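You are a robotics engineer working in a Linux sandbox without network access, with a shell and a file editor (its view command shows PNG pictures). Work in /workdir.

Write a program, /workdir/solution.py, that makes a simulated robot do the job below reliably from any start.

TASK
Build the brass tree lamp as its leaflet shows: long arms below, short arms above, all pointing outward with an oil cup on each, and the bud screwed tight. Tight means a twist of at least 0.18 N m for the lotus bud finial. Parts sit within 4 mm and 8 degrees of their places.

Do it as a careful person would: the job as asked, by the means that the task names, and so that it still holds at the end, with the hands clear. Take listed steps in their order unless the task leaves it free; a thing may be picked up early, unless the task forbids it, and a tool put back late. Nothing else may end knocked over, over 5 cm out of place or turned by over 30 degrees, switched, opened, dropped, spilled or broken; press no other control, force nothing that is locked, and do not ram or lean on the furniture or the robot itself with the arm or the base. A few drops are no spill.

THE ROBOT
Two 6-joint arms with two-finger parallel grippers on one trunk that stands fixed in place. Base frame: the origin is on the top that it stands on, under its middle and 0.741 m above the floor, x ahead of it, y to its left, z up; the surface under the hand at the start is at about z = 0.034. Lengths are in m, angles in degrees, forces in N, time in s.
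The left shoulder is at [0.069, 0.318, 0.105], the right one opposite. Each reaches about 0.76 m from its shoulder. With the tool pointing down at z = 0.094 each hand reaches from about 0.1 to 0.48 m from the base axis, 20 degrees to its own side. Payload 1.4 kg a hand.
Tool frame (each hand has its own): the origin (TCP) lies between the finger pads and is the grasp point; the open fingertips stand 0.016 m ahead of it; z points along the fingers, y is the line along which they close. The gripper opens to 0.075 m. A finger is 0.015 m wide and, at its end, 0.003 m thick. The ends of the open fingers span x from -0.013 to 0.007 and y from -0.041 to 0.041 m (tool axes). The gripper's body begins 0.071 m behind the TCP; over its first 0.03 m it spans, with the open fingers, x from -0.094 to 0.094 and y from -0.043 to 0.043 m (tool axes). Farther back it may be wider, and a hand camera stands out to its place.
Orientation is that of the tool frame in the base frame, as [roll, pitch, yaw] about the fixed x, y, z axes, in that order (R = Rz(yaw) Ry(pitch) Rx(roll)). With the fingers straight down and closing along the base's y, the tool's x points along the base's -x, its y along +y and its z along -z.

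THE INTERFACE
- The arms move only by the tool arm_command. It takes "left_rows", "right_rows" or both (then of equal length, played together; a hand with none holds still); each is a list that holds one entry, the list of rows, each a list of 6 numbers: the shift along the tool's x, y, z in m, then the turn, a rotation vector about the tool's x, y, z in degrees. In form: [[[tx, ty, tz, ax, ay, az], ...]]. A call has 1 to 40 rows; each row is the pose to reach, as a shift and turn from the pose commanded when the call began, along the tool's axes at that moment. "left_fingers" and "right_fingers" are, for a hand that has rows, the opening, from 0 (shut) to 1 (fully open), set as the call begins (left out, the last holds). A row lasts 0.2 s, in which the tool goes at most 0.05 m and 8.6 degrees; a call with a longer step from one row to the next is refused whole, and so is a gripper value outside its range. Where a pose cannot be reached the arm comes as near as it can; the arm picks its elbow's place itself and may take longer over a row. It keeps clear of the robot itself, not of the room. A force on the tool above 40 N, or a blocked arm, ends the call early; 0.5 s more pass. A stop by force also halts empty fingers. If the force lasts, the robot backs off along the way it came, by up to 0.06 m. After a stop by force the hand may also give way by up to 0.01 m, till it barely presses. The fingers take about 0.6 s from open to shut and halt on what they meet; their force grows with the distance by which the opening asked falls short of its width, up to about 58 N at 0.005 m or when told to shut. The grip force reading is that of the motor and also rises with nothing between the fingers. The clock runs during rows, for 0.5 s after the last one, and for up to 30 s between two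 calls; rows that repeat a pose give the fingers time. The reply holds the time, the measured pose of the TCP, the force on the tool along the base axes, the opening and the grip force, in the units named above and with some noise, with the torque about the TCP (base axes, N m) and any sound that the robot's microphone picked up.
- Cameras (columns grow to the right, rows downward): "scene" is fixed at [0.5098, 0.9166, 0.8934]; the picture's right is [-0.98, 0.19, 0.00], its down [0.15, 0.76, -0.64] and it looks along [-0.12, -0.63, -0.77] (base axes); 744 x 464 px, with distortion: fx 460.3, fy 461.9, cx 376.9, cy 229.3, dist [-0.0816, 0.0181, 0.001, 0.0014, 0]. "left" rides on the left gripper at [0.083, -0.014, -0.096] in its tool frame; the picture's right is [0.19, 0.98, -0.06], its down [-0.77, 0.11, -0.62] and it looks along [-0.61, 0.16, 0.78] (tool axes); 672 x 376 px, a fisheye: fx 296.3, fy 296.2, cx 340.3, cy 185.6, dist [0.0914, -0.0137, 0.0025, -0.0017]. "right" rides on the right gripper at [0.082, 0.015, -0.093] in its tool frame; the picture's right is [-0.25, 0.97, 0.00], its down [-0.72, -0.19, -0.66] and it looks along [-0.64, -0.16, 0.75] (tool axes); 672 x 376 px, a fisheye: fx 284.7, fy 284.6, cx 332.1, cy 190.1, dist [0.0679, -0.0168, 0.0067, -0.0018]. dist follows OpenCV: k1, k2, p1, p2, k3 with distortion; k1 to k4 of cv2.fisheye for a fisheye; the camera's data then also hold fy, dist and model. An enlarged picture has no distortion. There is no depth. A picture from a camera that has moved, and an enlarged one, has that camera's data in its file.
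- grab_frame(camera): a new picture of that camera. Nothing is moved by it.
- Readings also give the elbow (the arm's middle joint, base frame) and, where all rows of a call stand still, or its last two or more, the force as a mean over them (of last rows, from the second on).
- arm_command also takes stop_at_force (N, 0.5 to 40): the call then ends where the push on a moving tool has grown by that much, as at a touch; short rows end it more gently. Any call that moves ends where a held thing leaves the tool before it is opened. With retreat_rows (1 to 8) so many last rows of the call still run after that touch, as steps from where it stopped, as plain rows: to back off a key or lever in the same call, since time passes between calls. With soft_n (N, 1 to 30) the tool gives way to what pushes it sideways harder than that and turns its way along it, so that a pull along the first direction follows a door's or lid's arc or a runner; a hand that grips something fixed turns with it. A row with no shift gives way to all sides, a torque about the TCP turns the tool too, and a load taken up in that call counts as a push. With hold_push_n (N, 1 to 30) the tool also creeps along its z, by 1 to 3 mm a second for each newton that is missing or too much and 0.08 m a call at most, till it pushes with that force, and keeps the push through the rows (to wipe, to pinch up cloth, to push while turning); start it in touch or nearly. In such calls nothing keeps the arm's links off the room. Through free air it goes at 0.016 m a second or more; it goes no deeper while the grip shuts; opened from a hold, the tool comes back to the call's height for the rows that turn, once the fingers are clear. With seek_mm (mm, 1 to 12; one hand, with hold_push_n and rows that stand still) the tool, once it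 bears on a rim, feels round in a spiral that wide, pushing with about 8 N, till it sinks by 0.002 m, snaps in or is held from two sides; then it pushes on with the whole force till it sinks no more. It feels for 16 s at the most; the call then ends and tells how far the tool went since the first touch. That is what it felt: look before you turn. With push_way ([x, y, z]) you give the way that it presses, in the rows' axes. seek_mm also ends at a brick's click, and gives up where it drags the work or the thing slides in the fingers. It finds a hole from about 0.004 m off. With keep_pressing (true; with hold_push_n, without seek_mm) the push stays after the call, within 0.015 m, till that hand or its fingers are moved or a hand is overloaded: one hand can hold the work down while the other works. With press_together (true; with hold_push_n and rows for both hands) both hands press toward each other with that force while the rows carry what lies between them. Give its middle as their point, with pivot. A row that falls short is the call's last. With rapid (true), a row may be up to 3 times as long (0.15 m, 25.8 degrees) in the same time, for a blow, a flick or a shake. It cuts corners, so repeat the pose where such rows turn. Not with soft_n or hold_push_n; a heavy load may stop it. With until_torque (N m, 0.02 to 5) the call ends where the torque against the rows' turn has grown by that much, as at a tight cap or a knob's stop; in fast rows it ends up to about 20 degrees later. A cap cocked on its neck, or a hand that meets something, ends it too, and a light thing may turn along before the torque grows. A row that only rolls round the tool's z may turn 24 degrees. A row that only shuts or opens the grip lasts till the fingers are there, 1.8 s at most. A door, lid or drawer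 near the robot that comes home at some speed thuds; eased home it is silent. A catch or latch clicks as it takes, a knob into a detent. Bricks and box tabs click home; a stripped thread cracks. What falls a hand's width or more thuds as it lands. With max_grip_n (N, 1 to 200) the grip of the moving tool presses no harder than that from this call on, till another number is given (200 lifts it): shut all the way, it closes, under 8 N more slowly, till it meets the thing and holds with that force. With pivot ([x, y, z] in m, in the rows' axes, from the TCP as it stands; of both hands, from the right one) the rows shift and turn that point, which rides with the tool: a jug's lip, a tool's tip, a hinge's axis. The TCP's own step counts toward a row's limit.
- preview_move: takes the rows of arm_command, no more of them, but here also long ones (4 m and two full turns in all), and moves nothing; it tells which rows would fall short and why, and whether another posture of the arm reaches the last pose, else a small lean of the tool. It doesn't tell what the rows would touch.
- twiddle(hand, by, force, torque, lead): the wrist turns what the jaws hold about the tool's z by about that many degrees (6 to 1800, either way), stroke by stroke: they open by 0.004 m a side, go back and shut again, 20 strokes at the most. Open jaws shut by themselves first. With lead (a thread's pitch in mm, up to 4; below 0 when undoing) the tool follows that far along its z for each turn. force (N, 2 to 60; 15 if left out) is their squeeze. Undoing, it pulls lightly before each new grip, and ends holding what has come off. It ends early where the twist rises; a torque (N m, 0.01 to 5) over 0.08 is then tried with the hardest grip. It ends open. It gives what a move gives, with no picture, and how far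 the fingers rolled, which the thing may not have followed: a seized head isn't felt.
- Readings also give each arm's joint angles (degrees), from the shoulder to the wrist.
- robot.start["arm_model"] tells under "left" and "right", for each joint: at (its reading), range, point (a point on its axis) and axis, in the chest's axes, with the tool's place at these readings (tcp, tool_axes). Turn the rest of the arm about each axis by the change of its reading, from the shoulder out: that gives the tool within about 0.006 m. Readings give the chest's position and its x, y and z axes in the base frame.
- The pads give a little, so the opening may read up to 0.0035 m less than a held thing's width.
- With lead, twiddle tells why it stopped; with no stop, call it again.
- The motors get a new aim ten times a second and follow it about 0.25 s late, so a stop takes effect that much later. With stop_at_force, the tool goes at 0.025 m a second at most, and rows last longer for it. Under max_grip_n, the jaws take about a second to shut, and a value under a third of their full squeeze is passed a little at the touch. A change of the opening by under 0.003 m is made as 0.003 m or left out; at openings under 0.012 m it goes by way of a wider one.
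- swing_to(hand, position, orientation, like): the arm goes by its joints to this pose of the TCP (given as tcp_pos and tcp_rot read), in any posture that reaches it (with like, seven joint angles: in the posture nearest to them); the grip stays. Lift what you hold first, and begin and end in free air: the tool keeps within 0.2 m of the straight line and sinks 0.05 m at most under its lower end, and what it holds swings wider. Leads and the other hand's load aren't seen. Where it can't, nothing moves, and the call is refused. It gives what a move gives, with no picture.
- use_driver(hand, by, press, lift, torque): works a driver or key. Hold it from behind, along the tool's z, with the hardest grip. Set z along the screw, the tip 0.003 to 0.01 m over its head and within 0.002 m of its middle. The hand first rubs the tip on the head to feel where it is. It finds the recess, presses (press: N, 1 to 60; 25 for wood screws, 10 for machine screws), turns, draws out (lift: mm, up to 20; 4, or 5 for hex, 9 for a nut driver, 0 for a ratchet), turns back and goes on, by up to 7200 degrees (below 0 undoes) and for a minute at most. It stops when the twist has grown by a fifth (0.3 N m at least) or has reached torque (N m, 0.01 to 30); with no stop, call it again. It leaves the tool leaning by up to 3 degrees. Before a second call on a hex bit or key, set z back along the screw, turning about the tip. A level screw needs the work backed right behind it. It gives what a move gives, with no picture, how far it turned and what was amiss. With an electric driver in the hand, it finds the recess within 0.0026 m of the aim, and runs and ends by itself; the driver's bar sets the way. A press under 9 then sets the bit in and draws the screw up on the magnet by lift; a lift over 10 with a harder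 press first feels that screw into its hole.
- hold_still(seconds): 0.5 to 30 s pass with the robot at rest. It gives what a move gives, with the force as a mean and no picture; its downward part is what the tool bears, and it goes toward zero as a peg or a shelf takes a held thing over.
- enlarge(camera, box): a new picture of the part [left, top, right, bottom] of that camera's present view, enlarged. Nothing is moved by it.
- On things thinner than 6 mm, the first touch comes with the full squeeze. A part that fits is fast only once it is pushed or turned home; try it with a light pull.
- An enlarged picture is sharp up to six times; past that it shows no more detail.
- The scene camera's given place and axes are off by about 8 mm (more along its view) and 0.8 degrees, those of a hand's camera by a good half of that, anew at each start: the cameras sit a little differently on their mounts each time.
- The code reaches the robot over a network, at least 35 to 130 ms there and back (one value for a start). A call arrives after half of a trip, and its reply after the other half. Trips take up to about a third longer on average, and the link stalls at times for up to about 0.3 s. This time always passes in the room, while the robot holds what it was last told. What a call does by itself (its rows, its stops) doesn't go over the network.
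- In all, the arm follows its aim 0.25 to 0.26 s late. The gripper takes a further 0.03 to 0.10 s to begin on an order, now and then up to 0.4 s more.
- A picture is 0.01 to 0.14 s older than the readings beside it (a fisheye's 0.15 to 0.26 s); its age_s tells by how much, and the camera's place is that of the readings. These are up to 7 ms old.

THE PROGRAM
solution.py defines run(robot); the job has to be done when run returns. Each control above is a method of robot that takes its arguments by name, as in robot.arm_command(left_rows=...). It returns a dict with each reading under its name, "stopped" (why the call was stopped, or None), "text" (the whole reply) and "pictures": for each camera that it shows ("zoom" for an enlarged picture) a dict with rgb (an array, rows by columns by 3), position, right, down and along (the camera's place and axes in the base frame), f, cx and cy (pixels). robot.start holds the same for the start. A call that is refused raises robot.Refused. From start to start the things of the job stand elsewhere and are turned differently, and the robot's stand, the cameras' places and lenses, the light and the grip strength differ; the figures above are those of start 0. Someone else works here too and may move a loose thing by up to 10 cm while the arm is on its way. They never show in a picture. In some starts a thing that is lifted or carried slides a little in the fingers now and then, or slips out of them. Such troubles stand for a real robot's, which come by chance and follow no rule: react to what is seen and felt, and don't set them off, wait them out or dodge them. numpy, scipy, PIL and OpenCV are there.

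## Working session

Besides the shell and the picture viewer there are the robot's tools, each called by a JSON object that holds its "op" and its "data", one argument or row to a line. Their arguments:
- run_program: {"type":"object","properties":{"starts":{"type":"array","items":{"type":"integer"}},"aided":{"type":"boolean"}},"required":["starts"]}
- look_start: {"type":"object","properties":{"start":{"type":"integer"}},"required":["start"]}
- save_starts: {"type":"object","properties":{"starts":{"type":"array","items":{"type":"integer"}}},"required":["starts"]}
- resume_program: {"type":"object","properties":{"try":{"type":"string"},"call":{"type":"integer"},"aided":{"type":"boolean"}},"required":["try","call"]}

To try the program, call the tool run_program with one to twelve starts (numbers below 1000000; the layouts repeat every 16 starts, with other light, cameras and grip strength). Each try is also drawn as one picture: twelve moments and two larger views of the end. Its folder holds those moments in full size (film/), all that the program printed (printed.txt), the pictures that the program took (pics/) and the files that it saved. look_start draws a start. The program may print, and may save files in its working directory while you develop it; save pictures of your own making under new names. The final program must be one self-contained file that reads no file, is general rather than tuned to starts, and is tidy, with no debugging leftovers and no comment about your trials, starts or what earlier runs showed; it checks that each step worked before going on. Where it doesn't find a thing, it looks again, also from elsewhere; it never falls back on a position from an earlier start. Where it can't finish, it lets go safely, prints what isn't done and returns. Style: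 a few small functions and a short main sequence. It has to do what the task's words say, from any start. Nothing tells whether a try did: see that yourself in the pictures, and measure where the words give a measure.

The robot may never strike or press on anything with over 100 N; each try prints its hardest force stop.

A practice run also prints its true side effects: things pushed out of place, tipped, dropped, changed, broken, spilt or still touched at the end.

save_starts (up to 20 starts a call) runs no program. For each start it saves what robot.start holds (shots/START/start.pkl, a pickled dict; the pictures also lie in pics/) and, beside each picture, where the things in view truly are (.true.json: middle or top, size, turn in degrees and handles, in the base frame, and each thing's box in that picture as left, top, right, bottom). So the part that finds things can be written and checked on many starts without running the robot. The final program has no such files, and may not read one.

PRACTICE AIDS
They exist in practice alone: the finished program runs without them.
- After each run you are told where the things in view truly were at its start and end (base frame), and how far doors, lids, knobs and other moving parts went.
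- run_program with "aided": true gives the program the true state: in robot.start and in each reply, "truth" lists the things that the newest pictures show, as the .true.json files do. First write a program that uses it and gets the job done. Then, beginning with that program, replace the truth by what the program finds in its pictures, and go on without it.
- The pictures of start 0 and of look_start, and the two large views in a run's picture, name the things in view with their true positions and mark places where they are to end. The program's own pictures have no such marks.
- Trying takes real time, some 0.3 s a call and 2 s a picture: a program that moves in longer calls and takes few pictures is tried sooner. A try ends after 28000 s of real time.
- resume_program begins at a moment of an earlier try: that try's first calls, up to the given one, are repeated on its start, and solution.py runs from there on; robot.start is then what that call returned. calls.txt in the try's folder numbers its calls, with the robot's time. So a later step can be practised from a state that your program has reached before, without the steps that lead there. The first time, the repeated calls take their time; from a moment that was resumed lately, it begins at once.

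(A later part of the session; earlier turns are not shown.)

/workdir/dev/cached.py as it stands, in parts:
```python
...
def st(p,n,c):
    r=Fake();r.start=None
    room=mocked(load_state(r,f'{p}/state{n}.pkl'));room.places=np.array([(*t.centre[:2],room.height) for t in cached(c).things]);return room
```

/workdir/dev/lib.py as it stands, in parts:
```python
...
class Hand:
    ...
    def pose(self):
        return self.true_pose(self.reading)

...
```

```bash
cd /workdir && cat src/90_main.py && cat src/87_clear.py
```

```text
# ---------------------------------------------------------------- keeping track, and the job

PARTS = ["large cross", "spacer", "small cross", "bud"] + 4 * ["long arm", "short arm", "cup", "cup"]


def missing(room):
    return list((Counter(PARTS) - Counter(thing.kind for thing in room.things)).elements())


def steps_left(room):
    return [step for step in STEPS if free_seats(room, step)]


def first_look(room):
    """Calibrate the arms on the table's grain, and find the shelf, the foot and the parts."""
    find_shelf(room)
    views = survey(room)
    room.height = calibrate(room.hands, views)
    refine_shelf(room, views)
    volume, room.shapes = Volume(room, views, table_cells(room)), make_shapes()
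    find(room, views, volume, ["foot"])
    if not room.things:
        raise Setback("the lamp's foot is not to be seen")
    room.size = room.things[0].shape.size
    room.shapes = {kind: shape.sized(room.size) for kind, shape in room.shapes.items()}
    volume.value = volume.value.clip(0, WOODY) / WOODY
    find(room, views, volume, ["large block", "small block"])
    if sum(block.quality > 0.55 for block in room.blocks) < 2 and room.failures < 2:
        room.things.clear()
        raise Setback("a wooden block is not to be seen")
    find_missing(room, views, table_cells(room))
    room.places = np.array([(*thing.centre[:2], room.height) for thing in room.things])
    room.cruise = OVER_PARTS


def find_missing(room, views, cells):
    """Search the views for the parts that are missing or lost. A lost one counts till it is found."""
    lost = [thing for thing in room.loose if thing.lost]
    room.things = [thing for thing in room.things if thing not in lost]
    if missing(room):
        find(room, views, Volume(room, views, cells), missing(room))
    for thing in lost:
        if thing.kind in missing(room):
            room.things.append(thing)


def look_about(room, middle, radius, count):
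    """New pictures of the table round a place. See what has shifted there, and find missing parts."""
    cells = table_cells(room)
    cells = cells[norm((cells - middle)[:, :2], axis=1) < radius]
    hands = [hand for hand in room.hands if radius > 0.5 or hand is nearest_hand(room, middle)]
    for hand in room.hands:
        travel(room, hand, PARKED)
    views = scan(room, hands, cells, count)
    for thing in room.blocks + room.loose:
        if norm(thing.centre - middle) < radius and (chosen := best_views(thing, views, set(room.things) - {thing})):
            slide, spin = (2 * MM, 2) if thing.kind in PARTS else (8 * MM, 5)
            with suppress(Setback):
                place_anew(room, chosen, {thing: level(thing, slide, spin, 0.4 * MM, 0.2)})
    find_missing(room, views, cells)
    return views


def resting_on(room, carrier):
    return [carrier] + [t for part in room.lamp[1:] if part.seat[0] is carrier for t in resting_on(room, part)]


def realign(room, views, carrier, marks, slide, spin):
    """Shift and turn a carrier with all that rests on it, as the views show the clearest of the marks."""
    moves = [(0.25, np.eye(4))]
    for mark in marks:
        seen = copy(mark)
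        fit({seen: leeway(inv(mark.pose) @ carrier.pose, slide, slide, 0.1 * MM, 0.01, 0.01, spin)}, views)
        moves.append((seen.quality, seen.pose @ inv(mark.pose)))
    for part in resting_on(room, carrier):
        part.pose = max(moves, key=first)[1] @ part.pose


def review_lamp(room):
    """See where the lamp stands now, and whether each part is still on its seat."""
    foot = room.lamp[0]
    views = look_about(room, foot.centre, 0.2, 6)
    realign(room, views, foot, [foot], 0.04, 0.1)
    for carrier in [foot] + [part for part in room.lamp if "cross" in part.kind]:
        marks = [part for part in resting_on(room, carrier) if part.kind.endswith(("cross", "arm", "cup"))]
        realign(room, views, carrier, marks or [foot], 0.3 * MM, 12)
    foot.lost = False
    for part in room.lamp[1:]:
        if part.kind == "cup" or "arm" in part.kind:
            seen = copy(part)
            fit({seen: level(part, MM, 1, MM, 1)}, views, set(room.things) - {part})
            part.lost |= seen.quality < 0.3 or norm((seen.centre - part.centre) * [0.5, 0.5, 1]) > 4 * MM
        if part.lost and not inspect(room, part):
            part.seat = None


def inspect(room, part):
    """Whether a close look, or else another from elsewhere, shows the part on its seat."""
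    eyes = []
    for _ in range(3):
        for hand in room.hands:
            travel(room, hand, vantage(room, hand, spots(part), eyes, [hand.mate.q]))
            eyes.append((hand.pose @ hand.mount)[:3, 3])
        with suppress(Setback):
            part.pose = part.seat[0].pose @ part.seat[1]
            check_seat(room, part, part.seat)
            return True
    return False


def take_stock(room):
    """Find again whatever is not where it was thought to be."""
    for hand in room.hands:
        if hand.load and (room.failures % 3 == 0 or hand.load.kind != steps_left(room)[0].kind):
            put_down(room, hand)
    if any(thing.lost for thing in room.lamp):
        review_lamp(room)
    for thing in 2 * room.loose:
        if thing.lost and thing in room.things:
            room.things.remove(thing)
            look_about(room, thing.centre, 0.2, 5)


def advance(room, step):
    """Make way for the step, or else bring one more of its parts to a seat."""
    if not room.held and step.kind in missing(room):
        look_about(room, room.lamp[0].centre, 2, 10)
        if step.kind not in [thing.kind for thing in room.loose]:
            raise Setback(f"no {step.kind} is to be seen")
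    if not room.held and room.failures < 6 and (things := hemmed_in(room)):
        return shelve(room, things[room.failures % len(things)])
    plan = Plan(room, step, next_seats(room, step))
    if not room.held:
        if np.isinf(plan.least):
            return shelve(room, room.lamp[0])
        picks = [(*best_pick(room, thing, plan.to_go), thing) for thing in room.loose if thing.kind == step.kind]
        cost, hand, grip, width, thing = min(picks, key=first)
        if np.isinf(cost):
            return shelve(room, picks[room.failures % len(picks)][-1])
        pick(room, thing, hand, grip, width)
    deliver(room, plan)


def work(room):
    """Do the next piece of the job. Gives whether all is done."""
    if not room.things:
        first_look(room)
    take_stock(room)
    if steps := steps_left(room):
        advance(room, steps[0])
    elif room.twist < TIGHT:
        room.twist = screw_down(room)
        room.lamp[0].lost = True
    else:
        return True
    return False


def run(robot):
    room = Room(robot)
    for _ in range(120):
        try:
            if room.failures > 12 or work(room):
                break
            room.failures = 0
        except (Setback, robot.Refused) as setback:
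            print(f"Setback: {setback}")
            room.failures += 1
    for room.failures, hand in product([0, 1, 0], room.hands):
        with suppress(Setback, robot.Refused):
            if hand.load:
                put_down(room, hand)
            travel(room, hand, PARKED)
    left = Counter(PARTS) - Counter(thing.kind for thing in room.lamp)
    if left or room.twist < TIGHT:
        print(f"Not done: {''.join(f'{n} x {kind} not fitted, ' for kind, n in left.items())}"
              f"the bud's twist is {room.twist:.2f} N m.")
    else:
        print(f"The lamp is built, and the bud bore {room.twist:.2f} N m.")
# ---------------------------------------------------------------- bringing parts within easy reach

MIDDLE = 0.33 * X


def ease(room, thing, points):
    """How well places suit a thing. The lamp is best between the arms; a part at half an arm's
    reach, away from lamp, trunk, blocks and shelf."""
    def distance(place, enough=1):
        return norm((points - place)[..., :2], axis=-1).clip(0, enough)

    radius = np.minimum(*[distance(hand.stand[:3, 3]) for hand in room.hands])
    if thing.kind == "foot":
        return -distance(MIDDLE) - 2 * (0.32 - radius).clip(0)
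    blocks = sum(distance(block.centre, 0.2) for block in room.blocks)
    return (distance(room.lamp[0].centre, 0.25) + distance(0, 0.25) + 0.4 * blocks
            - (np.abs(radius - 0.38) - 0.08).clip(0) - (points @ room.ahead - room.edge + 0.12).clip(0))


def put_down(room, hand):
    """Lay the held part, as flat as the grip allows, on a spot that stays free and easy to get at."""
    thing, count = hand.load, 4000
    places = (RNG.dirichlet([1, 1], count)[..., None] * RNG.choice(room.places, (count, 2))).sum(1)
    rest, tilts = RNG.integers(0, 2, count), RNG.choice([0, 0, 15, 40, 80], count)
    poses = (turn(Z, RNG.uniform(0, 360, count)) @ turn(Y, tilts) @ turn(Z, RNG.uniform(0, 360, count))
             @ np.array([*rests(thing.kind, thing.shape)])[rest] @ shift(-thing.shape.bounds[:3]))
    poses = shift(places - np.outer(apply(poses, thing.shape.hull)[..., 2].min(1), Z)) @ poses
    later = bare(room, STEPS)
    later.things += room.loose
    space = Space(later, hand, -2 * MM, alone=True)
    gaps = space.clearance(moved(poses, thing.shape.balls + [0, 0, 0, 0.01]))
    costs = (effort(space, way_out(hand, poses @ hand.grip), hand.opening + TAKE) + np.where(gaps > 0, 0, np.inf)
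             - 60 * gaps - 30 * ease(room, thing, places) + 10 * rest * ("arm" not in thing.kind) + tilts / 5)
    if np.isinf(costs.min()):
        raise Setback(f"the {thing.kind} cannot be laid down as it is held")
    reach(room, hand, poses[costs.argmin()] @ hand.grip)
    let_go(hand, hand.opening + TAKE)
    sight(room, [hand], {thing: level(thing, 3 * MM, 4, MM, 2)})


def touches(thing, hand, poses):
    """The way in which the shut fingers bear on a thing when lowered from each pose; 0 if they miss."""
    tips, skin = hand.gripper(0)[hand.gripper(0)[:, 2] > -0.03], thing.skin
    tree, normals = cKDTree(skin), np.zeros((len(poses), 3))
    for depth in np.arange(9, 0, -1) * MM:
        centres = apply(poses, tips[:, :3]) - depth * Z
        gaps, nearest = tree.query(centres, distance_upper_bound=8 * MM)
        closest = np.arange(len(poses)), (gaps - tips[:, 3]).argmin(1)
        met = (gaps - tips[:, 3])[closest] < 0.5 * MM
        normals[met] = unit(skin[nearest[closest][met]] - centres[closest][met])
    return normals


def strokes(room, hand, thing, ways):
    """For each way of a thing, how surely a fingertip on it draws it along, and from which tool pose."""
    space = Space(room, hand, -2 * MM, alone=True)
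    past = Space(room, hand, -2 * MM, without=[thing], alone=True, dragging=True)
    starts = pokes(space, thing.cloud[thing.cloud[:, 2] < thing.cloud[:, 2].min() + 0.035] + 6 * MM * Z)
    starts = starts[np.isfinite(effort(space, way_up(hand, starts, 0.05), 0) + effort(past, starts[:, None], 0))]
    normals = np.array([touches(thing, hand, shift(3.5 * MM * off) @ starts) for off in (X, Y, -X, -Y)])
    for way in ways:
        pulls = unit(0.6 * unit(way[[1, -1]] - way[[0, -2]]) - Z)
        sure = np.interp(normals @ pulls.T, [0.5, 0.9], [0.3, 1]).prod(0).min(1)
        best = np.argsort(-sure)[:80]
        poses = shift(way[::-2] - 5 * MM * Z) @ starts[best, None]
        costs = effort(past, np.concatenate([poses, way_up(hand, poses[:, 0], 0.05)], 1), 0)
        yield max(zip(sure[best] / (1 + costs / 20), starts[best]), key=first, default=(0, None))


def best_stroke(room, thing):
    """The likely gain in ease, the hand, the tool's start and the way, in two legs, of the best
    stroke. An end that grazes the shelf just swings aside."""
    legs = turn(Z, RNG.uniform(0, 360, (1500, 2)))[..., :3, 0] * RNG.uniform(MM, 0.011, (1500, 2, 1))
    ways, roomy = np.cumsum(legs.repeat(10, 1), 1), copy(room)
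    roomy.edge += 0.025 * ("arm" in thing.kind)
    gains = ease(room, thing, thing.centre + ways[:, -1]) - ease(room, thing, thing.centre) - norm(legs, axis=2).sum(1)
    outline = moved(thing.pose, thing.shape.balls[::len(thing.shape.balls) // 150 + 1])
    gaps = Space(roomy, room.hands[0], without=[thing]).clearance(moved(shift(ways), outline))
    gains = (gaps.min(1) > 0) * (gains + gaps[:, -1] - 0.02 + 0.01 * room.failures * (thing.kind in PARTS))
    best = np.argsort(-gains)[np.arange(min(30, int(np.sum(gains > 0)**0.5)))**2]
    for i in best[:12 * (thing.kind in PARTS)]:
        gains[i] += 0.1 * handy(room, Thing(thing.kind, thing.shape, shift(ways[i, -1]) @ thing.pose))
    return max(((sure * gains[i], hand, start, ways[i]) for hand in room.hands
                for i, (sure, start) in zip(best, strokes(room, hand, thing, ways[best]))), key=first, default=[0])


def drag(room, thing, hand, start, way):
    """Press a fingertip on the thing and draw it over the table."""
    travel(room, hand.mate, PARKED)
    hand.set_fingers(0)
    travel(room, hand, hand.joints(way_up(hand, start, 0.05)[-1]))
    spot = inv(thing.pose) @ start
    glimpse(room, hand, thing, 2)
    if norm(off := (thing.pose @ spot - start)[:3, 3]) > 8 * MM:
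        raise Setback(f"the {thing.kind} has moved")
    hand.settle(start := shift(off) @ start)
    try:
        for poses in ([start] * 10, through([start, *shift(way) @ start], 6 * MM, 5)):
            hand.press(poses, 8 if thing.kind == "foot" else 3)
    finally:
        for part in room.lamp if thing.kind == "foot" else [thing]:
            part.pose, part.lost = shift((hand.pose - start)[:3, 3] * [1, 1, 0]) @ part.pose, part is thing
        hand.forget_aim()
        hand.glide(way_up(hand, hand.pose, 0.06)[-1])


def shelve(room, thing):
    """Carry or drag a thing to an easier place, or else one of those that are in the way."""
    foot = room.lamp[0]
    goal = MIDDLE if thing is foot else nearest_hand(room, thing.centre).stand[:3, 3]
    way, more = unit((thing.centre - goal) * [1, 1, 0]), 0.01 * room.failures + 0.08 * (thing is foot)
    near = {part: norm(part.centre - thing.centre + 0.08 * way) for part in room.loose if part is not thing}
    things = [thing] + [part for part in sorted(near, key=near.get) if near[part] < 0.12 + more]
    if thing is not foot and abs(np.cross(foot.centre - goal, way)[2]) < 0.08 + more:
        things.insert(1, foot)
    crowded = thing is not foot and np.isfinite(best_pick(bare(room, []), thing)[0])
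    for may_drag, other in product([False, True] if crowded else [True], things):
        if other is not foot and (hold := best_pick(room, other))[0] < np.inf:
            pick(room, other, *hold[1:])
            return put_down(room, hold[1])
        if may_drag and (stroke := best_stroke(room, other))[0] > MM:
            return drag(room, other, *stroke[1:])
    if foot in things[1:] and room.failures == 2:
        return shelve(room, foot)
    raise Setback(f"no hand reaches the {thing.kind}")


def bare(room, steps):
    """The room as it would be without the loose parts, and with these steps done."""
    later = copy(room)
    later.things = [thing for thing in room.things if thing not in room.loose]
    for step in steps:
        for seat in free_seats(later, step):
            later.things.append(Thing(step.kind, room.shapes[step.kind], seat[0].pose @ seat[1], seat))
    return later


def next_seats(room, step):
    """The free seats, or only the one that its neighbours would make hard to reach."""
    seats, costs = free_seats(room, step), []
    for i in range(-len(seats), 0):
        last = bare(room, [step])
        seat = last.things.pop(i).seat
        costs.append(Plan(last, step, [seat]).least)
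    return seats if max(costs) < 2.5 else [seats[np.argmax(costs)]]


def handy(room, thing):
    """Whether a hand would get at a part even when the lamp has grown up to it."""
    last = max(i for i, step in enumerate(STEPS) if step.kind == thing.kind)
    return np.isfinite(best_pick(bare(room, STEPS[:last + 1]), thing)[0])


def hemmed_in(room):
    """The things to move before building on: the bare foot if an arm's base crowds it, else parts."""
    if len(room.lamp) == 1 and ease(room, room.lamp[0], room.lamp[0].centre) < -0.38:
        return room.lamp
    for thing in room.loose:
        thing.handy = thing.handy or handy(room, thing)
    return [thing for thing in room.loose if not thing.handy]
```

```bash
cd /workdir && ls runs/043_start56 | head -150 | tr '\n' ' '; ls runs/043_start56/film; cat dev/cached.py; cat dev/trace.py
```

```text
calls.txt film film.png fit1.pkl fit10.pkl fit100.pkl fit101.pkl fit102.pkl fit103.pkl fit104.pkl fit105.pkl fit106.pkl fit107.pkl fit108.pkl fit109.pkl fit11.pkl fit110.pkl fit111.pkl fit112.pkl fit113.pkl fit114.pkl fit115.pkl fit116.pkl fit117.pkl fit118.pkl fit119.pkl fit12.pkl fit120.pkl fit121.pkl fit122.pkl fit123.pkl fit124.pkl fit125.pkl fit126.pkl fit127.pkl fit128.pkl fit129.pkl fit13.pkl fit130.pkl fit131.pkl fit132.pkl fit133.pkl fit134.pkl fit135.pkl fit136.pkl fit137.pkl fit138.pkl fit139.pkl fit14.pkl fit140.pkl fit141.pkl fit15.pkl fit16.pkl fit17.pkl fit18.pkl fit19.pkl fit2.pkl fit20.pkl fit21.pkl fit22.pkl fit23.pkl fit24.pkl fit25.pkl fit26.pkl fit27.pkl fit28.pkl fit29.pkl fit3.pkl fit30.pkl fit31.pkl fit32.pkl fit33.pkl fit34.pkl fit35.pkl fit36.pkl fit37.pkl fit38.pkl fit39.pkl fit4.pkl fit40.pkl fit41.pkl fit42.pkl fit43.pkl fit44.pkl fit45.pkl fit46.pkl fit47.pkl fit48.pkl fit49.pkl fit5.pkl fit50.pkl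 fit51.pkl fit52.pkl fit53.pkl fit54.pkl fit55.pkl fit56.pkl fit57.pkl fit58.pkl fit59.pkl fit6.pkl fit60.pkl fit61.pkl fit62.pkl fit63.pkl fit64.pkl fit65.pkl fit66.pkl fit67.pkl fit68.pkl fit69.pkl fit7.pkl fit70.pkl fit71.pkl fit72.pkl fit73.pkl fit74.pkl fit75.pkl fit76.pkl fit77.pkl fit78.pkl fit79.pkl fit8.pkl fit80.pkl fit81.pkl fit82.pkl fit83.pkl fit84.pkl fit85.pkl fit86.pkl fit87.pkl fit88.pkl fit89.pkl fit9.pkl fit90.pkl fit91.pkl fit92.pkl fit93.pkl fit94.pkl fit95.pkl fit96.pkl fit97.pkl fit98.pkl fit99.pkl log.txt pics printed.txt solution.py state10.pkl state11.pkl 00_0s.png
01_41s.png
02_86s.png
03_179s.png
04_255s.png
05_362s.png
06_540s.png
07_761s.png
08_997s.png
09_1241s.png
10_1461s.png
11_1630s.png
from mock import *
exec(open('/workdir/dev/prelude.py').read())
def cached(f):
    r=Fake();r.start=None
    return mocked(restore(r,f))
def state(run,n):
    r=Fake();r.start=None
    room=mocked(load_state(r,f'/workdir/runs/{run}/state{n}.pkl'))
    room.places=np.array([(*t.centre[:2],room.height) for t in cached(run.split('start')[1]).things]) if os.path.exists(f"/workdir/cache/{run.split('start')[1]}.pkl") else None
    return room
def st(p,n,c):
    r=Fake();r.start=None
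    room=mocked(load_state(r,f'{p}/state{n}.pkl'));room.places=np.array([(*t.centre[:2],room.height) for t in cached(c).things]);return room
LOG=open('log.txt','w');T0=time.time();NPIC=[0];NFIT=[0]
def log(*a): print('%4.0f'%(time.time()-T0),*a,file=LOG,flush=True)
_vinit=View.__init__
def vinit(self,hand,picture): _vinit(self,hand,picture);self.picture=picture
View.__init__=vinit
_fit=fit
def pack(t): return (t.kind,t.pose,t.shape.size)
def fit(spreads,views,others=(),sizes=0,at_odds=False):
    if sys._getframe(1).f_code.co_name=='fit_guess': return _fit(spreads,views,others,sizes)
    pre=[(pack(t),s) for t,s in spreads.items()]
    _fit(spreads,views,others,sizes,at_odds);NFIT[0]+=1
    vs=[dict(name=v.hand.name,rgb=cv2.imencode('.png',v.rgb)[1],f=v.f,centre=v.centre,pose=v.pose,opening=v.opening,other_arm=v.other_arm,hand=(v.hand.mount,v.hand.palm,v.hand.grey,v.hand.table_hue)) for v in views]
    pickle.dump((pre,[(t.pose,t.quality) for t in spreads],[pack(t) for t in others if t not in spreads],vs),open(f'fit{NFIT[0]}.pkl','wb'))
    log(f'  fit{NFIT[0]}',*[f'{t.kind} q{t.quality:.2f} {np.round((t.pose-p[1])[:3,3]*1e3,1)} {np.round(unscrew(t.pose@inv(p[1]))[3:],1)}' for t,(p,_) in zip(spreads,pre)])
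def traced(f):
    def g(*a,**k):
        log(f.__name__,*[getattr(x,'name',None) or getattr(x,'kind','') for x in a if hasattr(x,'name') or hasattr(x,'kind')])
        return f(*a,**k)
    return g
for _n in 'pick hand_over insert put_down drag screw_down review_lamp inspect look_about shelve first_look'.split():
    if _n in globals(): globals()[_n]=traced(globals()[_n])
_glide=Hand.glide
def glide(self,*goals,**k):
    _glide(self,*goals,**k);c=sys._getframe(1).f_code.co_name
    log('    glide',c,np.round((self.pose-goals[-1])[:3,3]*1e3,1),np.round(unscrew(self.pose@inv(goals[-1]))[3:],1),'z%.1f'%(self.pose[2,3]*1e3),'F',self.read('ft_force'),'T',self.read('torque'))
Hand.glide=glide
_sf=Hand.set_fingers
def sf(self,o,**k): _sf(self,o,**k);log('    fingers',self.name,'%.1f -> %.1f'%(o*1e3,self.opening*1e3),self.read('grip_force'),'F',self.read('ft_force'))
Hand.set_fingers=sf
_cmd=Hand.command
def cmd(self,aims,**k):
    try: _cmd(self,aims,**k)
    finally:
        extra=[l for l in self.reply['text'].split('\n') if l and not l.startswith(('left_','right_','time_s','chest','left joints','right joints'))]
        if extra: log('    TEXT',extra,self.q.round(1).tolist(),self.mate.q.round(1).tolist())
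Hand.command=cmd
_setback=Setback.__init__
def sbi(self,*a): _setback(self,*a);log('SETBACK',*a)
Setback.__init__=sbi
_work=work;NW=[0,0]
def work(room):
    NW[0]+=1;NW[1]+=room.failures>0
    if room.things: save_state(room,f'state{NW[0]}.pkl')
    log('WORK',NW[0],'t',room.hands[0].reply.get('time_s'),'cpu %.0f'%time.process_time(),'MB',__import__('resource').getrusage(0).ru_maxrss//1024)
    if NW[1]>22 or NW[0]>60: room.failures=99;raise Setback('dev limit')
    return _work(room)
```

```bash
cd /workdir && cat src/80_plan.py && cat src/85_handle.py
```

```text
# ---------------------------------------------------------------- choosing grips

TAKE, RELEASE = 12 * MM, 7 * MM
HAND_OVER = 4
ALL_ROUND = np.arange(0, 360, 15)

# The leaflet's steps. A kind goes on a carrier so many mm out and up, at these angles. It clears
# the carrier when `depth` mm above its seat, and fits it closely over the last `snug` mm.
Step = namedtuple("Step", "kind carrier out up angles depth snug")
STEPS = [Step("large cross", "foot", 0, 66, [0], 118, 79),
         Step("long arm", "large cross", 19, 22, [0, 90, 180, 270], 21, 21),
         Step("cup", "long arm", 88, 28, [0], 12, 11),
         Step("spacer", "foot", 0, 88, [0], 96, 57),
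         Step("small cross", "foot", 0, 147, [45], 37, 22),
         Step("short arm", "small cross", 16.8, 22, [0, 90, 180, 270], 21, 21),
         Step("cup", "short arm", 54, 28, [0], 12, 11),
         Step("bud", "small cross", 0, 30, [0], 7, 7)]


def arm_pinches(curve, straights):
    """By collar, tenon or dish, by the tube's sides, and across it where it is too straight to roll."""
    pinches = [(0, 6.5, Y, 10, 4, 0), (0, 4.5, X, 10, 3.7, 0.3), (0, -12, X, 8, 3.7, 1)]
    pinches += [(curve(1)[0], 26.5, turn(Z, angle)[:3, 1], 21, 4, 12) for angle in range(0, 180, 20)]
    for t, angle in [*product(straights, [90]), *product([0.3, 0.45, 0.65], [0]), *product(straights[:2], [-35, 35])]:
        x, _, z = curve(t)
        line = turn(unit(curve(t, 1)), angle)[:3, 1]
        pinches.append((x, z, line, 10, 3.7 + 2.5 * t if angle == 90 else 7, x / 40 + 0.4 * bool(angle)))
    return pinches


# At full stretch the fingers are nearly level, and a cup can only be had by its slanting wall.
LEVEL, WALL_SLANT = range(104, 134, 3), 14
BY_WALL = [(10.5, 23, side * turn(Y, -dip)[:3, 2], 21, 0, 50 - dip / 2, -90 - dip)
           for side in (1, -1) for dip in (25, 30, 35, 40, 50)]

# From these sides, the hand's camera sees nothing of the bud but its fluted end.
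END_ON = range(200, 241)

# Where each kind may be pinched: x and z of the spot, the line of closing, the width there and how
# far the fingertips pass the spot (all in mm), how poor a hold that gives, and perhaps from where.
PINCHES = {
    "large cross": [(0, 12, Y, 54.5, 7, 0), (21, 12, Y, 16.4, 5, 0.8)],
    "small cross": [(0, 12, Y, 50, 7, 0), (19, 12, Y, 16.4, 5, 0.5)],
    "long arm": arm_pinches(LONG_ARM, [0.31, 0.45, 0.68]),
    "short arm": arm_pinches(SHORT_ARM, [0.13, 0.5, 0.7]),
    "cup": [(0, 26, Y, 43, 9, 0), (0, 2, Y, 23, 5, 3), (0, 28, Y, 43, 6, 1, *LEVEL), *BY_WALL],
    "spacer": [(0, 29.5, Y, 34, 10, 0), (0, 53, Y, 25, 6, 0.3), (0, 6, Y, 25, 6, 0.5),
               *[(0, 54, turn(X, roll)[:3, 1], 30, 12, 1 + abs(roll), *LEVEL) for roll in (0, 12, -12, 24, -24)]],
    "bud": [(0, z, Y, width, overlap, cost + 3 * (angle in END_ON), angle) for angle in range(0, 360, 10)
            for z, width, overlap, cost in ((41, 30.5, 8, 0.3), (8, 20, 6, 0))]}


def symmetries(kind):
    return turn(Z, [0] if "arm" in kind else ALL_ROUND[::6] if "cross" in kind else ALL_ROUND)


def way_up(hand, T, height):
    """Tool poses that lead up. Far out, where the arm has no reach to spare, it swings as a whole."""
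    heights = np.linspace(0, height, 4)[1:, None]
    side = np.cross(T[..., None, :3, 3] - hand.stand[:3, 3], Z)
    swing = unit(side) * heights * np.interp(norm(side, axis=-1, keepdims=True), [0.5, 0.62], [0, 90])
    ways = screw(np.concatenate([0 * swing, swing], -1)) @ T[..., None, :, :]
    ways[..., :3, 3] = T[..., None, :3, 3] + heights * Z
    return ways


def way_out(hand, T):
    """Tool poses that lead from a grip out to free air: back along the fingers, then up."""
    back = T[..., None, :, :] @ shift(np.outer([0, -0.012, -0.025], Z))
    return np.concatenate([back, way_up(hand, back[..., -1, :, :], 0.05)], -3)


def pokes(space, points):
    """Free tool poses, leaning every way, with the tips of the shut fingers on some of the points."""
    found = []
    for _ in range(60):
        heading, tilt, roll = RNG.uniform([0, 110, 0], [360, 180, 360], (5000, 3)).T
        poses = shift(RNG.choice(points, 5000)) @ turn(Z, heading) @ turn(Y, tilt) @ turn(Z, roll) @ shift(-FINGERTIP * Z)
        found += [*poses[np.isfinite(effort(space, poses[:, None], 0))]]
        if len(found) > 600:
            break
    return np.reshape(found, (-1, 4, 4))


@cache
def all_grips(kind, shape):
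    """The tool poses in a part's frame, by symmetry and pinch, that meet it nowhere else, with
    their widths and costs."""
    found = []
    for x, z, line, width, overlap, cost, *angles in PINCHES[kind]:
        width *= shape.size
        for way in (line, -line)[:1 if len(symmetries(kind)) > 4 else 2]:
            spot = shift(np.array([x, 0, z]) * MM * shape.size)
            spot[:3, :3] = Rotation.align_vectors(way, Y)[0].as_matrix()
            for grip in spot @ turn(Y, angles or np.arange(0, 360, 10)) @ shift([-1.2 * MM, 0, overlap * MM - FINGERTIP]):
                along, across, ahead = apply(inv(grip), shape.skin).T / MM
                across = across[(ahead < 17) & (along < 6.5) & (along > 0.85 * ahead - 19.5)
                                & (np.abs(across) < width / 2 + 12)]
                if np.ptp(across) < width + 1.5:
                    middle = (across.min() + across.max()) / 2
                    found.append((grip @ shift(middle * MM * Y), round(np.ptp(across)) * MM, cost))
    grips, widths, costs = map(np.array, zip(*found))
    return symmetries(kind)[:, None] @ grips, widths, costs


def effort(space, ways, openings):
    """A cost for each way of the tool, which grows near obstacles and joint limits."""
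    q = space.hand.joints(ways)
    slack = space.hand.slack(q).min(-1)
    gaps, openings = np.where(slack > 2, 1.0, 0), np.broadcast_to(openings, slack.shape)
    for step, opening in product(range(q.shape[-2]), np.unique(openings)):
        some = (gaps > MM) & (openings == opening)
        gaps[some] = np.minimum(gaps[some], space.gap(q[some][:, step], opening))
    return np.where(gaps > MM, 3 * MM / gaps.clip(MM) + 5 / slack.clip(2), np.inf)


def apart(hand, grip, width, grips, widths):
    """Which grips of the other hand leave this one room, on the same thing."""
    def padded(hand, opening):
        spheres = hand.gripper(opening)
        return spheres + np.outer(spheres[:, 3] > 0.015, [0, 0, 0, 0.012])

    others = np.array([padded(hand.mate, w + TAKE) for w in widths])
    return ball_gap(moved(grips, others), moved(grip, padded(hand, width + RELEASE))) > 4 * MM


class Plan:
    """What it costs each hand to bring a step's part from each grip to one of the seats."""

    def __init__(self, room, step, seats):
        self.room, self.kind, self.seats = room, step.kind, seats
        self.depth, self.snug = step.depth * MM * room.size, step.snug * MM * room.size
        self.mouth = shift(("arm" not in step.kind) * self.depth * Z)
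        self.grips, self.widths, self.costs = all_grips(step.kind, room.shapes[step.kind])
        self.direct = {hand: self.seating(hand, self.grips, self.widths).min((0, 1)) + self.costs
                       for hand in room.hands}
        self.to_go = {hand: self.via_mate(hand) for hand in room.hands}
        self.least = min(map(np.min, self.direct.values()))

    def seating(self, hand, grips, widths):
        """The cost of setting the part on each seat, with each grip; more where the camera is blind to it."""
        seated = np.array([carrier.pose @ place @ grips for carrier, place in self.seats])
        down = shift(np.outer(np.arange(self.depth + 0.015, 0.005, -0.025), Z)) @ seated[..., None, :, :]
        space, widths = Space(self.room, hand, alone=True), np.broadcast_to(widths, seated.shape[:-2])
        costs = effort(space, np.concatenate([way_out(hand, seated), down], -3), widths + RELEASE)
        able = np.isfinite(costs)
        costs[able] = np.maximum(costs[able], effort(space, down[able], widths[able] - 5 * MM))
        ends = (down[..., 0, :, :] @ hand.mount)[able], (seated @ inv(grips) @ self.mouth)[able]
        gaze = np.linspace(*ends, 20, axis=1)[:, :-6, :, 3] * [1, 1, 1, 6 * MM]
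        costs[able] += 0.8 * (space.clearance(gaze) < 0)
        return costs

    def via_mate(self, hand):
        costs = np.minimum(self.direct[hand], 2 * HAND_OVER + self.direct[hand].min())
        costs = np.minimum(costs, 3 * HAND_OVER + self.direct[hand.mate].min())
        for i in np.argsort(self.direct[hand.mate])[:8:2]:
            free = apart(hand.mate, self.grips[0, i], self.widths[i], self.grips, self.widths).any(0)
            costs[free] = np.minimum(costs[free], HAND_OVER + self.direct[hand.mate][i])
        return costs


def best_pick(room, thing, to_go=None):
    """The cost, hand, grip and width of the best way to take up a part; after failures, another."""
    (grips, widths, holds), options = all_grips(thing.kind, room.shapes[thing.kind]), []
    for hand in room.hands:
        ways = np.concatenate([way_out(hand, thing.pose @ grips), way_up(hand, thing.pose @ grips, 0.07)], -3)
        costs = (effort(Space(room, hand, -2 * MM, alone=True), ways, widths + TAKE) + 0.2 * holds
                 + (to_go[hand] if to_go else 0) + 0.4 * room.failures * RNG.random(len(holds)))
        costs += 3 * (Space(room, hand, without=[thing]).clearance(moved(thing.pose @ grips, hand.gaze)) < 0)
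        best = np.unravel_index(costs.argmin(), costs.shape)
        options.append((costs[best], hand, grips[best], widths[best[1]]))
    return min(options, key=first)


def free_seats(room, step):
    taken = [(t.seat[0], t.seat[1][:2].tolist()) for t in room.lamp if t.kind == step.kind]
    return [(carrier, place) for carrier in room.lamp if carrier.kind == step.carrier
            for place in turn(Z, step.angles) @ shift(np.array([step.out, 0, step.up]) * MM * room.size)
            if (carrier, place[:2].tolist()) not in taken]
# ---------------------------------------------------------------- taking, passing and seating parts

def reach(room, hand, pose):
    way = way_out(hand, pose)
    travel(room, hand, hand.joints(way[-1]))
    hand.settle(way[2])
    hand.glide(pose)


def grasp(hand, thing, grip, width):
    """Shut the fingers, which centre the part and swing it flat to their pads."""
    hand.set_fingers(0)
    up = grip[2, :3]
    askew = np.degrees(np.arcsin(up[1])) if thing.kind in ("cup", "spacer") else 0
    by_wall = abs(askew) > 30
    if not (2 * MM if by_wall else max(width - 8 * MM, 3.5 * MM)) < hand.opening < width + 6 * MM:
        hand.set_fingers(width + TAKE)
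        raise Setback(f"the fingers missed the {thing.kind}")
    swing = turn(unit(np.cross(up, Y)), askew - by_wall * np.sign(askew) * WALL_SLANT)
    hand.grip = (grip @ screw(unscrew(inv(thing.pose @ grip) @ hand.pose) * [1, 0, 1, 0, 1, 0])
                 @ shift(7 * MM * Z) @ swing @ shift(-7 * MM * Z))


def let_go(hand, opening):
    hand.load = None
    hand.set_fingers(opening)
    hand.glide(*way_out(hand, hand.pose)[2::3])


def pick(room, thing, hand, grip, width):
    travel(room, hand.mate, PARKED)
    hand.set_fingers(width + TAKE)
    travel(room, hand, hand.joints(way_out(hand, thing.pose @ grip)[-1]))
    glimpse(room, hand, thing, 2)
    try:
        hand.settle(way_out(hand, thing.pose @ grip)[2])
        hand.glide(thing.pose @ grip)
        glimpse(room, hand, thing, 1.5)
        if norm((hand.pose - thing.pose @ grip)[:3, 3]) > 5 * MM:
            raise Setback(f"the {thing.kind} has moved")
        grasp(hand, thing, grip, width)
    except Setback:
        let_go(hand, width + TAKE)
        raise
    hand.load = thing
    hand.glide(way_up(hand, hand.pose, 0.07)[-1])
    sight(room, [hand], {thing: in_fingers(hand)})


def meeting(room, giver, grip, opening):
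    """Joint angles at which the giver offers its part, and at which the taker waits before it."""
    taker, back = giver.mate, shift(np.outer([0, -0.03, -0.06], Z))
    poses = any_way(RNG.uniform([0.15, -0.2, 0.13], [0.45, 0.2, 0.36], (6000, 3)))
    give, take = (hand.joints((poses @ g)[:, None] @ back) for hand, g in ((giver, giver.grip), (taker, grip)))
    slack = np.minimum(giver.slack(give), taker.slack(take)).min(1)
    worth = slack.clip(None, 15) - 20 * poses[:, 2, 3] - np.abs(give[:, 0] - giver.q).max(1) / 30
    spaces = [Space(room, hand, room.cruise, alone=True) for hand in (giver, taker)]
    for i in [i for i in np.argsort(-worth) if slack[i] > 5][:100]:
        arms = taker.body(take[i, 0], opening)[2 * len(FINGER):], giver.bulk(give[i])
        if min(spaces[0].gap(give[i]).min(), spaces[1].gap(take[i], opening).min(), ball_gap(*arms) + 0.02) > 0.02:
            return give[i, 0], take[i, -1]
    return None


def hand_over(room, plan, giver):
    thing, taker = giver.load, giver.mate
    free = apart(giver, giver.grip, giver.opening + 2 * MM, plan.grips, plan.widths)
    costs = np.where(free & (plan.costs < 12.5), plan.to_go[taker], np.inf)
    costs += 2 * (plan.grips[..., :3, 2] @ giver.grip[:3, 2] - 0.3).clip(0)
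    costs += 0.3 * RNG.random(free.shape) + 0.5 * room.failures * RNG.random(len(plan.widths))
    for i in np.argsort(costs, None)[:min(80, np.isfinite(costs).sum())]:
        grip, width = plan.grips.reshape(-1, 4, 4)[i], plan.widths[i % len(plan.widths)]
        if postures := meeting(room, giver, grip, width + TAKE):
            break
    else:
        raise Setback(f"the hands find no way to pass the {thing.kind}")
    taker.set_fingers(width + TAKE)
    arrange(room, giver, *postures)
    sight(room, [taker, giver], {thing: level(thing, 1.5 * MM, 3, 1.5 * MM, 3)})
    try:
        taker.settle(thing.pose @ grip @ shift(-0.025 * Z))
        taker.glide(thing.pose @ grip)
        grasp(taker, thing, grip, width)
    except Setback:
        taker.glide(taker.pose @ shift(-0.06 * Z))
        raise
    giver.load, taker.load = None, thing
    giver.relax()
    giver.set_fingers(giver.opening + RELEASE + 2 * MM)
    giver.glide(giver.pose @ shift(-0.06 * Z))
    sight(room, [taker, giver], {thing: in_fingers(taker)})


def slide_on(hand, seated, plan):
    """Lower the part in short steps. Where it catches, shake it, and then lift it and try aside."""
    for height in np.arange(plan.snug + 3 * MM, plan.depth + 0.014, 0.013)[::-1]:
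        hand.settle(shift(height * Z) @ seated)
    heights, aim = np.linspace(plan.snug - 4 * MM, -1.5 * MM, int(plan.snug / 0.008) + 2), seated
    for height in heights:
        for k in range(12):
            if k > 1:
                aside = np.r_[0.8 * MM * np.sqrt(k) * turn(Z, 137.5 * k)[:3, 0], 0, 0, 3 * np.sin(2 * k)]
                aim = seated @ inv(hand.grip) @ screw(aside) @ hand.grip
                hand.glide(shift(2 * MM * Z) @ hand.pose, shift(((hand.pose - seated)[2, 3] + 3 * MM) * Z) @ aim)
            hand.glide(shift(height * Z) @ aim, tremble=k > 0 or height == heights[0])
            if (hand.pose - seated)[2, 3] < max(height + 2.5 * MM, 2 * MM):
                break
        else:
            raise Setback(f"the {plan.kind} does not slide on")


def line_up(room, hand, plan, seat, twist):
    """Bring the held part over its seat, watched by both cameras. Gives the tool's seated pose."""
    thing, watcher, (carrier, place) = hand.load, hand.mate, seat

    def over(height):
        return shift(height * Z) @ carrier.pose @ place @ twist @ hand.grip

    def joint():
        points = apply(over(plan.depth + 0.012) @ inv(hand.grip), thing.shape.balls[:, :3])
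        points = np.vstack([points, spots(carrier)])
        return points[norm(points - (carrier.pose @ place @ plan.mouth)[:3, 3], axis=1) < 0.05]

    q = hand.joints(np.array([hand.pose, *way_out(hand, over(0)), over(plan.depth + 0.02)]))
    eyes = [over(plan.depth) @ hand.mount] + [watcher.pose @ watcher.mount] * bool(room.failures)
    post, before = vantage(room, watcher, joint(), np.array(eyes)[:, :3, 3], q), carrier.pose
    arrange(room, watcher, post, q[-1])
    for _ in range(3):
        sight(room, [hand, watcher], {thing: in_fingers(hand), carrier: level(carrier, 1.5 * MM, 1, MM, 0.3)}, joint())
        if norm((hand.pose - over(0))[:2, 3]) < 5 * MM and norm(unscrew(inv(hand.pose) @ over(0))[3:]) < 3:
            break
        hand.glide(over(plan.depth + 0.015))
    for part in set(room.lamp) - {carrier}:
        part.pose = shift((carrier.pose - before)[:3, 3] * [1, 1, 0]) @ part.pose
    return over(0)


def check_seat(room, thing, seat):
    carrier, place = seat
    seen = [thing] if carrier.kind == "foot" else [thing, carrier]
    sight(room, room.hands, {part: level(part, MM, 2, MM, 1) for part in seen})
    off = inv(carrier.pose @ place) @ thing.pose
    if norm(off[:3, 3] * [0.5, 0.5, 1]) > 4 * MM or off[2, 2] < np.cos(np.radians(7)):
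        thing.lost = True
        raise Setback(f"the {thing.kind} is not on its seat")


def insert(room, hand, plan, seat, twist):
    thing, seated = hand.load, line_up(room, hand, plan, seat, twist)
    try:
        slide_on(hand, seated, plan)
        hand.relax()
        check_seat(room, thing, seat)
    except Setback:
        thing.seat = None if hand.load else seat
        hand.glide(shift((plan.depth + 0.02) * Z) @ seated)
        raise
    thing.seat = seat
    let_go(hand, hand.opening + RELEASE + MM)
    check_seat(room, thing, seat)


def deliver(room, plan):
    """Bring the part that one hand holds to a seat, passing it on where that hand cannot."""
    for _ in range(4):
        hand = next(hand for hand in room.hands if hand.load)
        twists = symmetries(plan.kind)
        costs = plan.seating(hand, twists @ hand.grip, hand.opening + MM)
        if costs.min() < HAND_OVER + plan.to_go[hand.mate].min():
            costs += 0.5 * room.failures * RNG.random(costs.shape)
            seat, twist = np.unravel_index(costs.argmin(), costs.shape)
            return insert(room, hand, plan, plan.seats[seat], twists[twist])
        hand_over(room, plan, hand)
    raise Setback(f"no grip brings the {plan.kind} to its place")
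```

View /workdir/runs/043_start56/film.png

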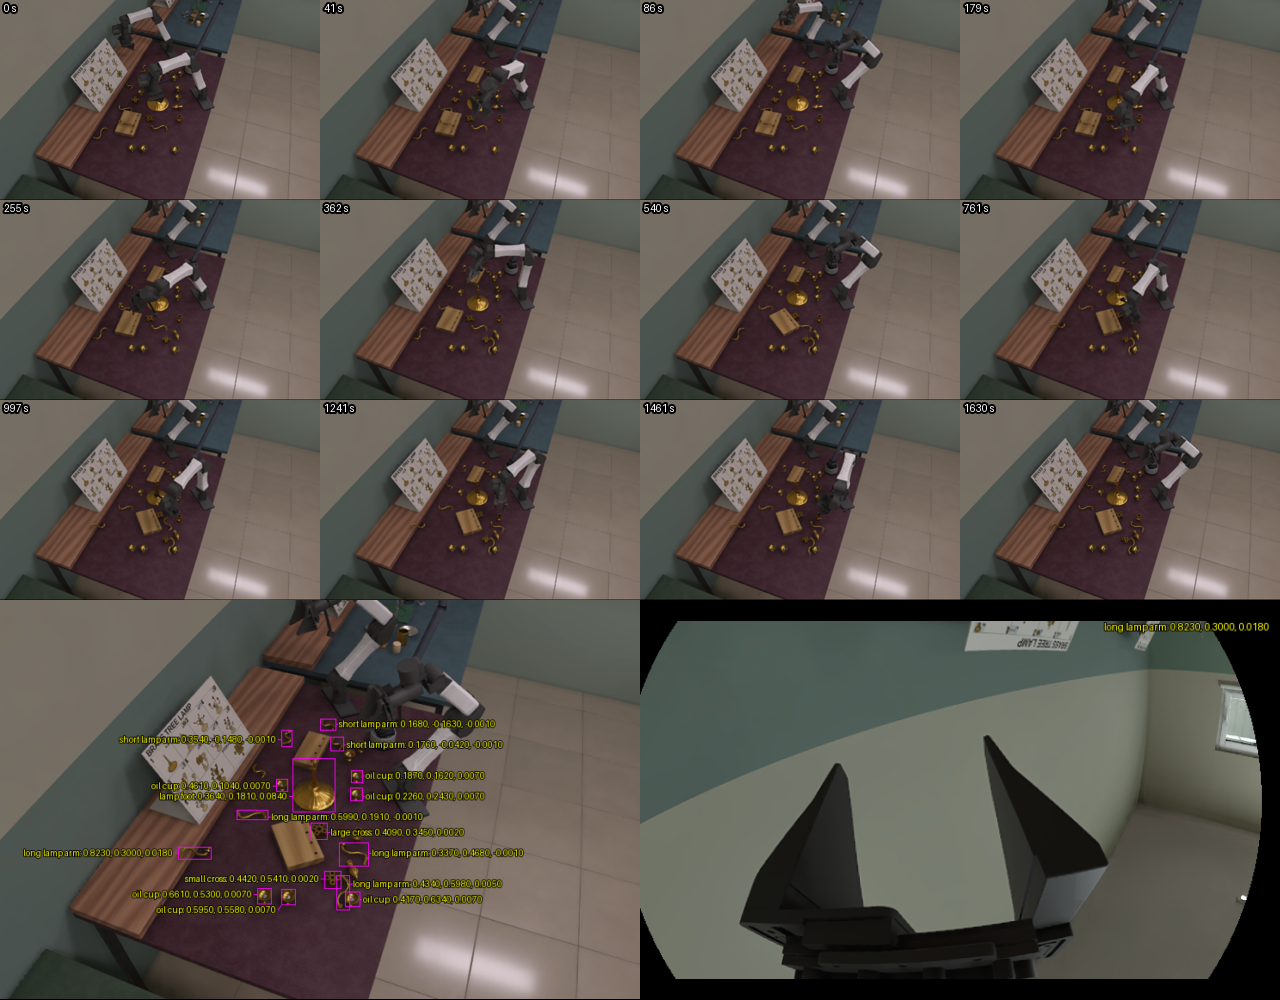

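```bash
cd /workdir/dev && OMP_NUM_THREADS=1 timeout 300 python3 - <<E
from cached import *
for n in [2,4,7,8,9,10,12,19,30]:
    room=st('/workdir/runs/043_start56',n,24)
    print('---',n,room.failures,'size',room.size)
    for t in room.things:
        if t.kind in ('large cross','long arm','foot','spacer','small cross'): print('  ',t.kind,np.round(t.centre,3),'q%.2f'%t.quality,'z-axis',np.round(t.pose[:3,2],2),'lost' if t.lost else '',t.handy)
E
```

```text
--- 2 0 size 1.0106782244408907
   foot [0.38 0.23 0.08] q0.00 z-axis [ 0. -0.  1.]  False
   spacer [0.3  0.43 0.02] q0.00 z-axis [-0. -0.  1.]  False
   long arm [ 0.45  0.43 -0.  ] q0.00 z-axis [-0.14 -0.99  0.04]  False
   small cross [0.44 0.54 0.  ] q0.00 z-axis [-0.   -0.01  1.  ]  False
   long arm [ 0.61  0.2  -0.  ] q0.00 z-axis [0.38 0.92 0.05]  False
   long arm [ 0.82  0.34 -0.  ] q0.00 z-axis [-0.78  0.62  0.05]  False
   large cross [0.48 0.35 0.  ] q0.00 z-axis [-0.03  0.    1.  ]  False
   long arm [0.64 0.35 0.03] q0.00 z-axis [ 0.01 -0.01  1.  ]  False
--- 4 0 size 1.0106782244408907
   foot [0.38 0.23 0.08] q0.00 z-axis [ 0. -0.  1.]  False
   spacer [0.3  0.43 0.02] q0.00 z-axis [-0. -0.  1.]  False
   long arm [ 0.45  0.43 -0.  ] q0.00 z-axis [-0.14 -0.99  0.04]  False
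   small cross [0.44 0.54 0.  ] q0.00 z-axis [-0.   -0.01  1.  ]  False
   long arm [ 0.61  0.2  -0.  ] q0.00 z-axis [0.38 0.92 0.05]  False
   long arm [ 0.82  0.34 -0.  ] q0.00 z-axis [-0.78  0.62  0.05]  False
   large cross [0.48 0.35 0.  ] q0.00 z-axis [-0.03  0.    1.  ]  False
   long arm [0.45 0.6  0.02] q0.00 z-axis [-0.47  0.83  0.29] lost False
--- 7 0 size 1.0106782244408907
   foot [0.38 0.23 0.08] q0.00 z-axis [ 0. -0.  1.]  False
   spacer [0.3  0.43 0.02] q0.00 z-axis [-0. -0.  1.]  False
   long arm [ 0.45  0.43 -0.  ] q0.00 z-axis [-0.14 -0.99  0.04]  False
   small cross [0.44 0.54 0.  ] q0.00 z-axis [-0.   -0.01  1.  ]  False
   long arm [ 0.6   0.19 -0.  ] q0.00 z-axis [0.18 0.98 0.05]  False
   large cross [0.48 0.35 0.  ] q0.00 z-axis [-0.03  0.    1.  ]  False
   long arm [0.43 0.6  0.  ] q0.00 z-axis [-0.48  0.64 -0.6 ]  False
   long arm [ 0.83  0.34 -0.  ] q0.00 z-axis [-0.87  0.5   0.06]  False
--- 8 0 size 1.0106782244408907
   foot [0.38 0.15 0.08] q0.00 z-axis [-0.  0.  1.] lost False
   spacer [0.3  0.43 0.02] q0.00 z-axis [-0. -0.  1.]  False
   long arm [ 0.45  0.43 -0.  ] q0.00 z-axis [-0.14 -0.99  0.04]  False
   small cross [0.44 0.54 0.  ] q0.00 z-axis [-0.   -0.01  1.  ]  False
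   long arm [ 0.6   0.19 -0.  ] q0.00 z-axis [0.18 0.98 0.05]  False
   large cross [0.48 0.35 0.  ] q0.00 z-axis [-0.03  0.    1.  ]  False
   long arm [0.43 0.6  0.  ] q0.00 z-axis [-0.48  0.64 -0.6 ]  False
   long arm [ 0.83  0.34 -0.  ] q0.00 z-axis [-0.87  0.5   0.06]  False
--- 9 0 size 1.0106782244408907
   foot [0.36 0.18 0.08] q0.00 z-axis [-0.  0.  1.]  False
   spacer [0.3  0.43 0.02] q0.00 z-axis [-0. -0.  1.]  False
   long arm [ 0.45  0.43 -0.  ] q0.00 z-axis [-0.14 -0.99  0.04]  False
   small cross [0.44 0.54 0.  ] q0.00 z-axis [-0.   -0.01  1.  ]  False
   long arm [ 0.6   0.19 -0.  ] q0.00 z-axis [0.18 0.98 0.05]  False
   large cross [0.48 0.35 0.  ] q0.00 z-axis [-0.03  0.    1.  ]  False
   long arm [0.43 0.6  0.  ] q0.00 z-axis [-0.48  0.64 -0.6 ]  False
   long arm [ 0.72  0.29 -0.  ] q0.00 z-axis [-0.87  0.49  0.07] lost False
--- 10 0 size 1.0106782244408907
   foot [0.36 0.18 0.08] q0.00 z-axis [-0.  0.  1.]  False
   spacer [0.3  0.43 0.02] q0.00 z-axis [-0. -0.  1.]  False
   long arm [ 0.45  0.43 -0.  ] q0.00 z-axis [-0.14 -0.99  0.04] lost False
   small cross [0.44 0.54 0.  ] q0.00 z-axis [-0.   -0.01  1.  ]  False
   long arm [ 0.6   0.19 -0.  ] q0.00 z-axis [0.17 0.98 0.05]  False
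   large cross [0.48 0.35 0.  ] q0.00 z-axis [-0.03  0.    1.  ]  False
   long arm [0.43 0.6  0.  ] q0.00 z-axis [-0.48  0.64 -0.6 ]  False
--- 12 0 size 1.0106782244408907
   foot [0.36 0.18 0.08] q0.00 z-axis [-0.  0.  1.]  False
   spacer [0.3  0.43 0.02] q0.00 z-axis [-0. -0.  1.]  False
   small cross [0.44 0.54 0.  ] q0.00 z-axis [-0.   -0.01  1.  ]  False
   long arm [ 0.6   0.19 -0.  ] q0.00 z-axis [0.17 0.98 0.05]  False
   large cross [0.48 0.35 0.  ] q0.00 z-axis [-0.03  0.    1.  ]  False
   long arm [0.43 0.6  0.  ] q0.00 z-axis [-0.48  0.63 -0.6 ]  False
   long arm [ 0.34  0.37 -0.  ] q0.00 z-axis [-0.99 -0.16  0.07]  False
--- 19 0 size 1.0106782244408907
   foot [0.36 0.18 0.08] q0.00 z-axis [-0.  0.  1.]  False
   spacer [0.3  0.43 0.02] q0.00 z-axis [-0. -0.  1.]  False
   small cross [0.44 0.54 0.  ] q0.00 z-axis [-0.   -0.01  1.  ]  False
   long arm [ 0.6   0.19 -0.  ] q0.00 z-axis [0.17 0.98 0.05]  False
   large cross [0.48 0.35 0.  ] q0.00 z-axis [-0.03  0.    1.  ]  False
   long arm [0.43 0.6  0.  ] q0.00 z-axis [-0.48  0.63 -0.6 ]  False
   long arm [ 0.34  0.47 -0.  ] q0.00 z-axis [-0.65 -0.75  0.07]  False
--- 30 0 size 1.0106782244408907
   foot [0.36 0.18 0.08] q0.00 z-axis [-0.  0.  1.]  False
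   spacer [0.31 0.43 0.02] q0.00 z-axis [-0.01 -0.    1.  ]  False
   small cross [0.44 0.54 0.  ] q0.00 z-axis [-0.   -0.01  1.  ]  False
   long arm [ 0.6   0.19 -0.  ] q0.00 z-axis [0.17 0.98 0.05]  False
   large cross [0.48 0.35 0.  ] q0.00 z-axis [-0.03  0.    1.  ]  False
   long arm [0.43 0.6  0.  ] q0.00 z-axis [-0.48  0.63 -0.6 ]  False
   long arm [ 0.34  0.47 -0.  ] q0.00 z-axis [-0.65 -0.75  0.07]  False
```

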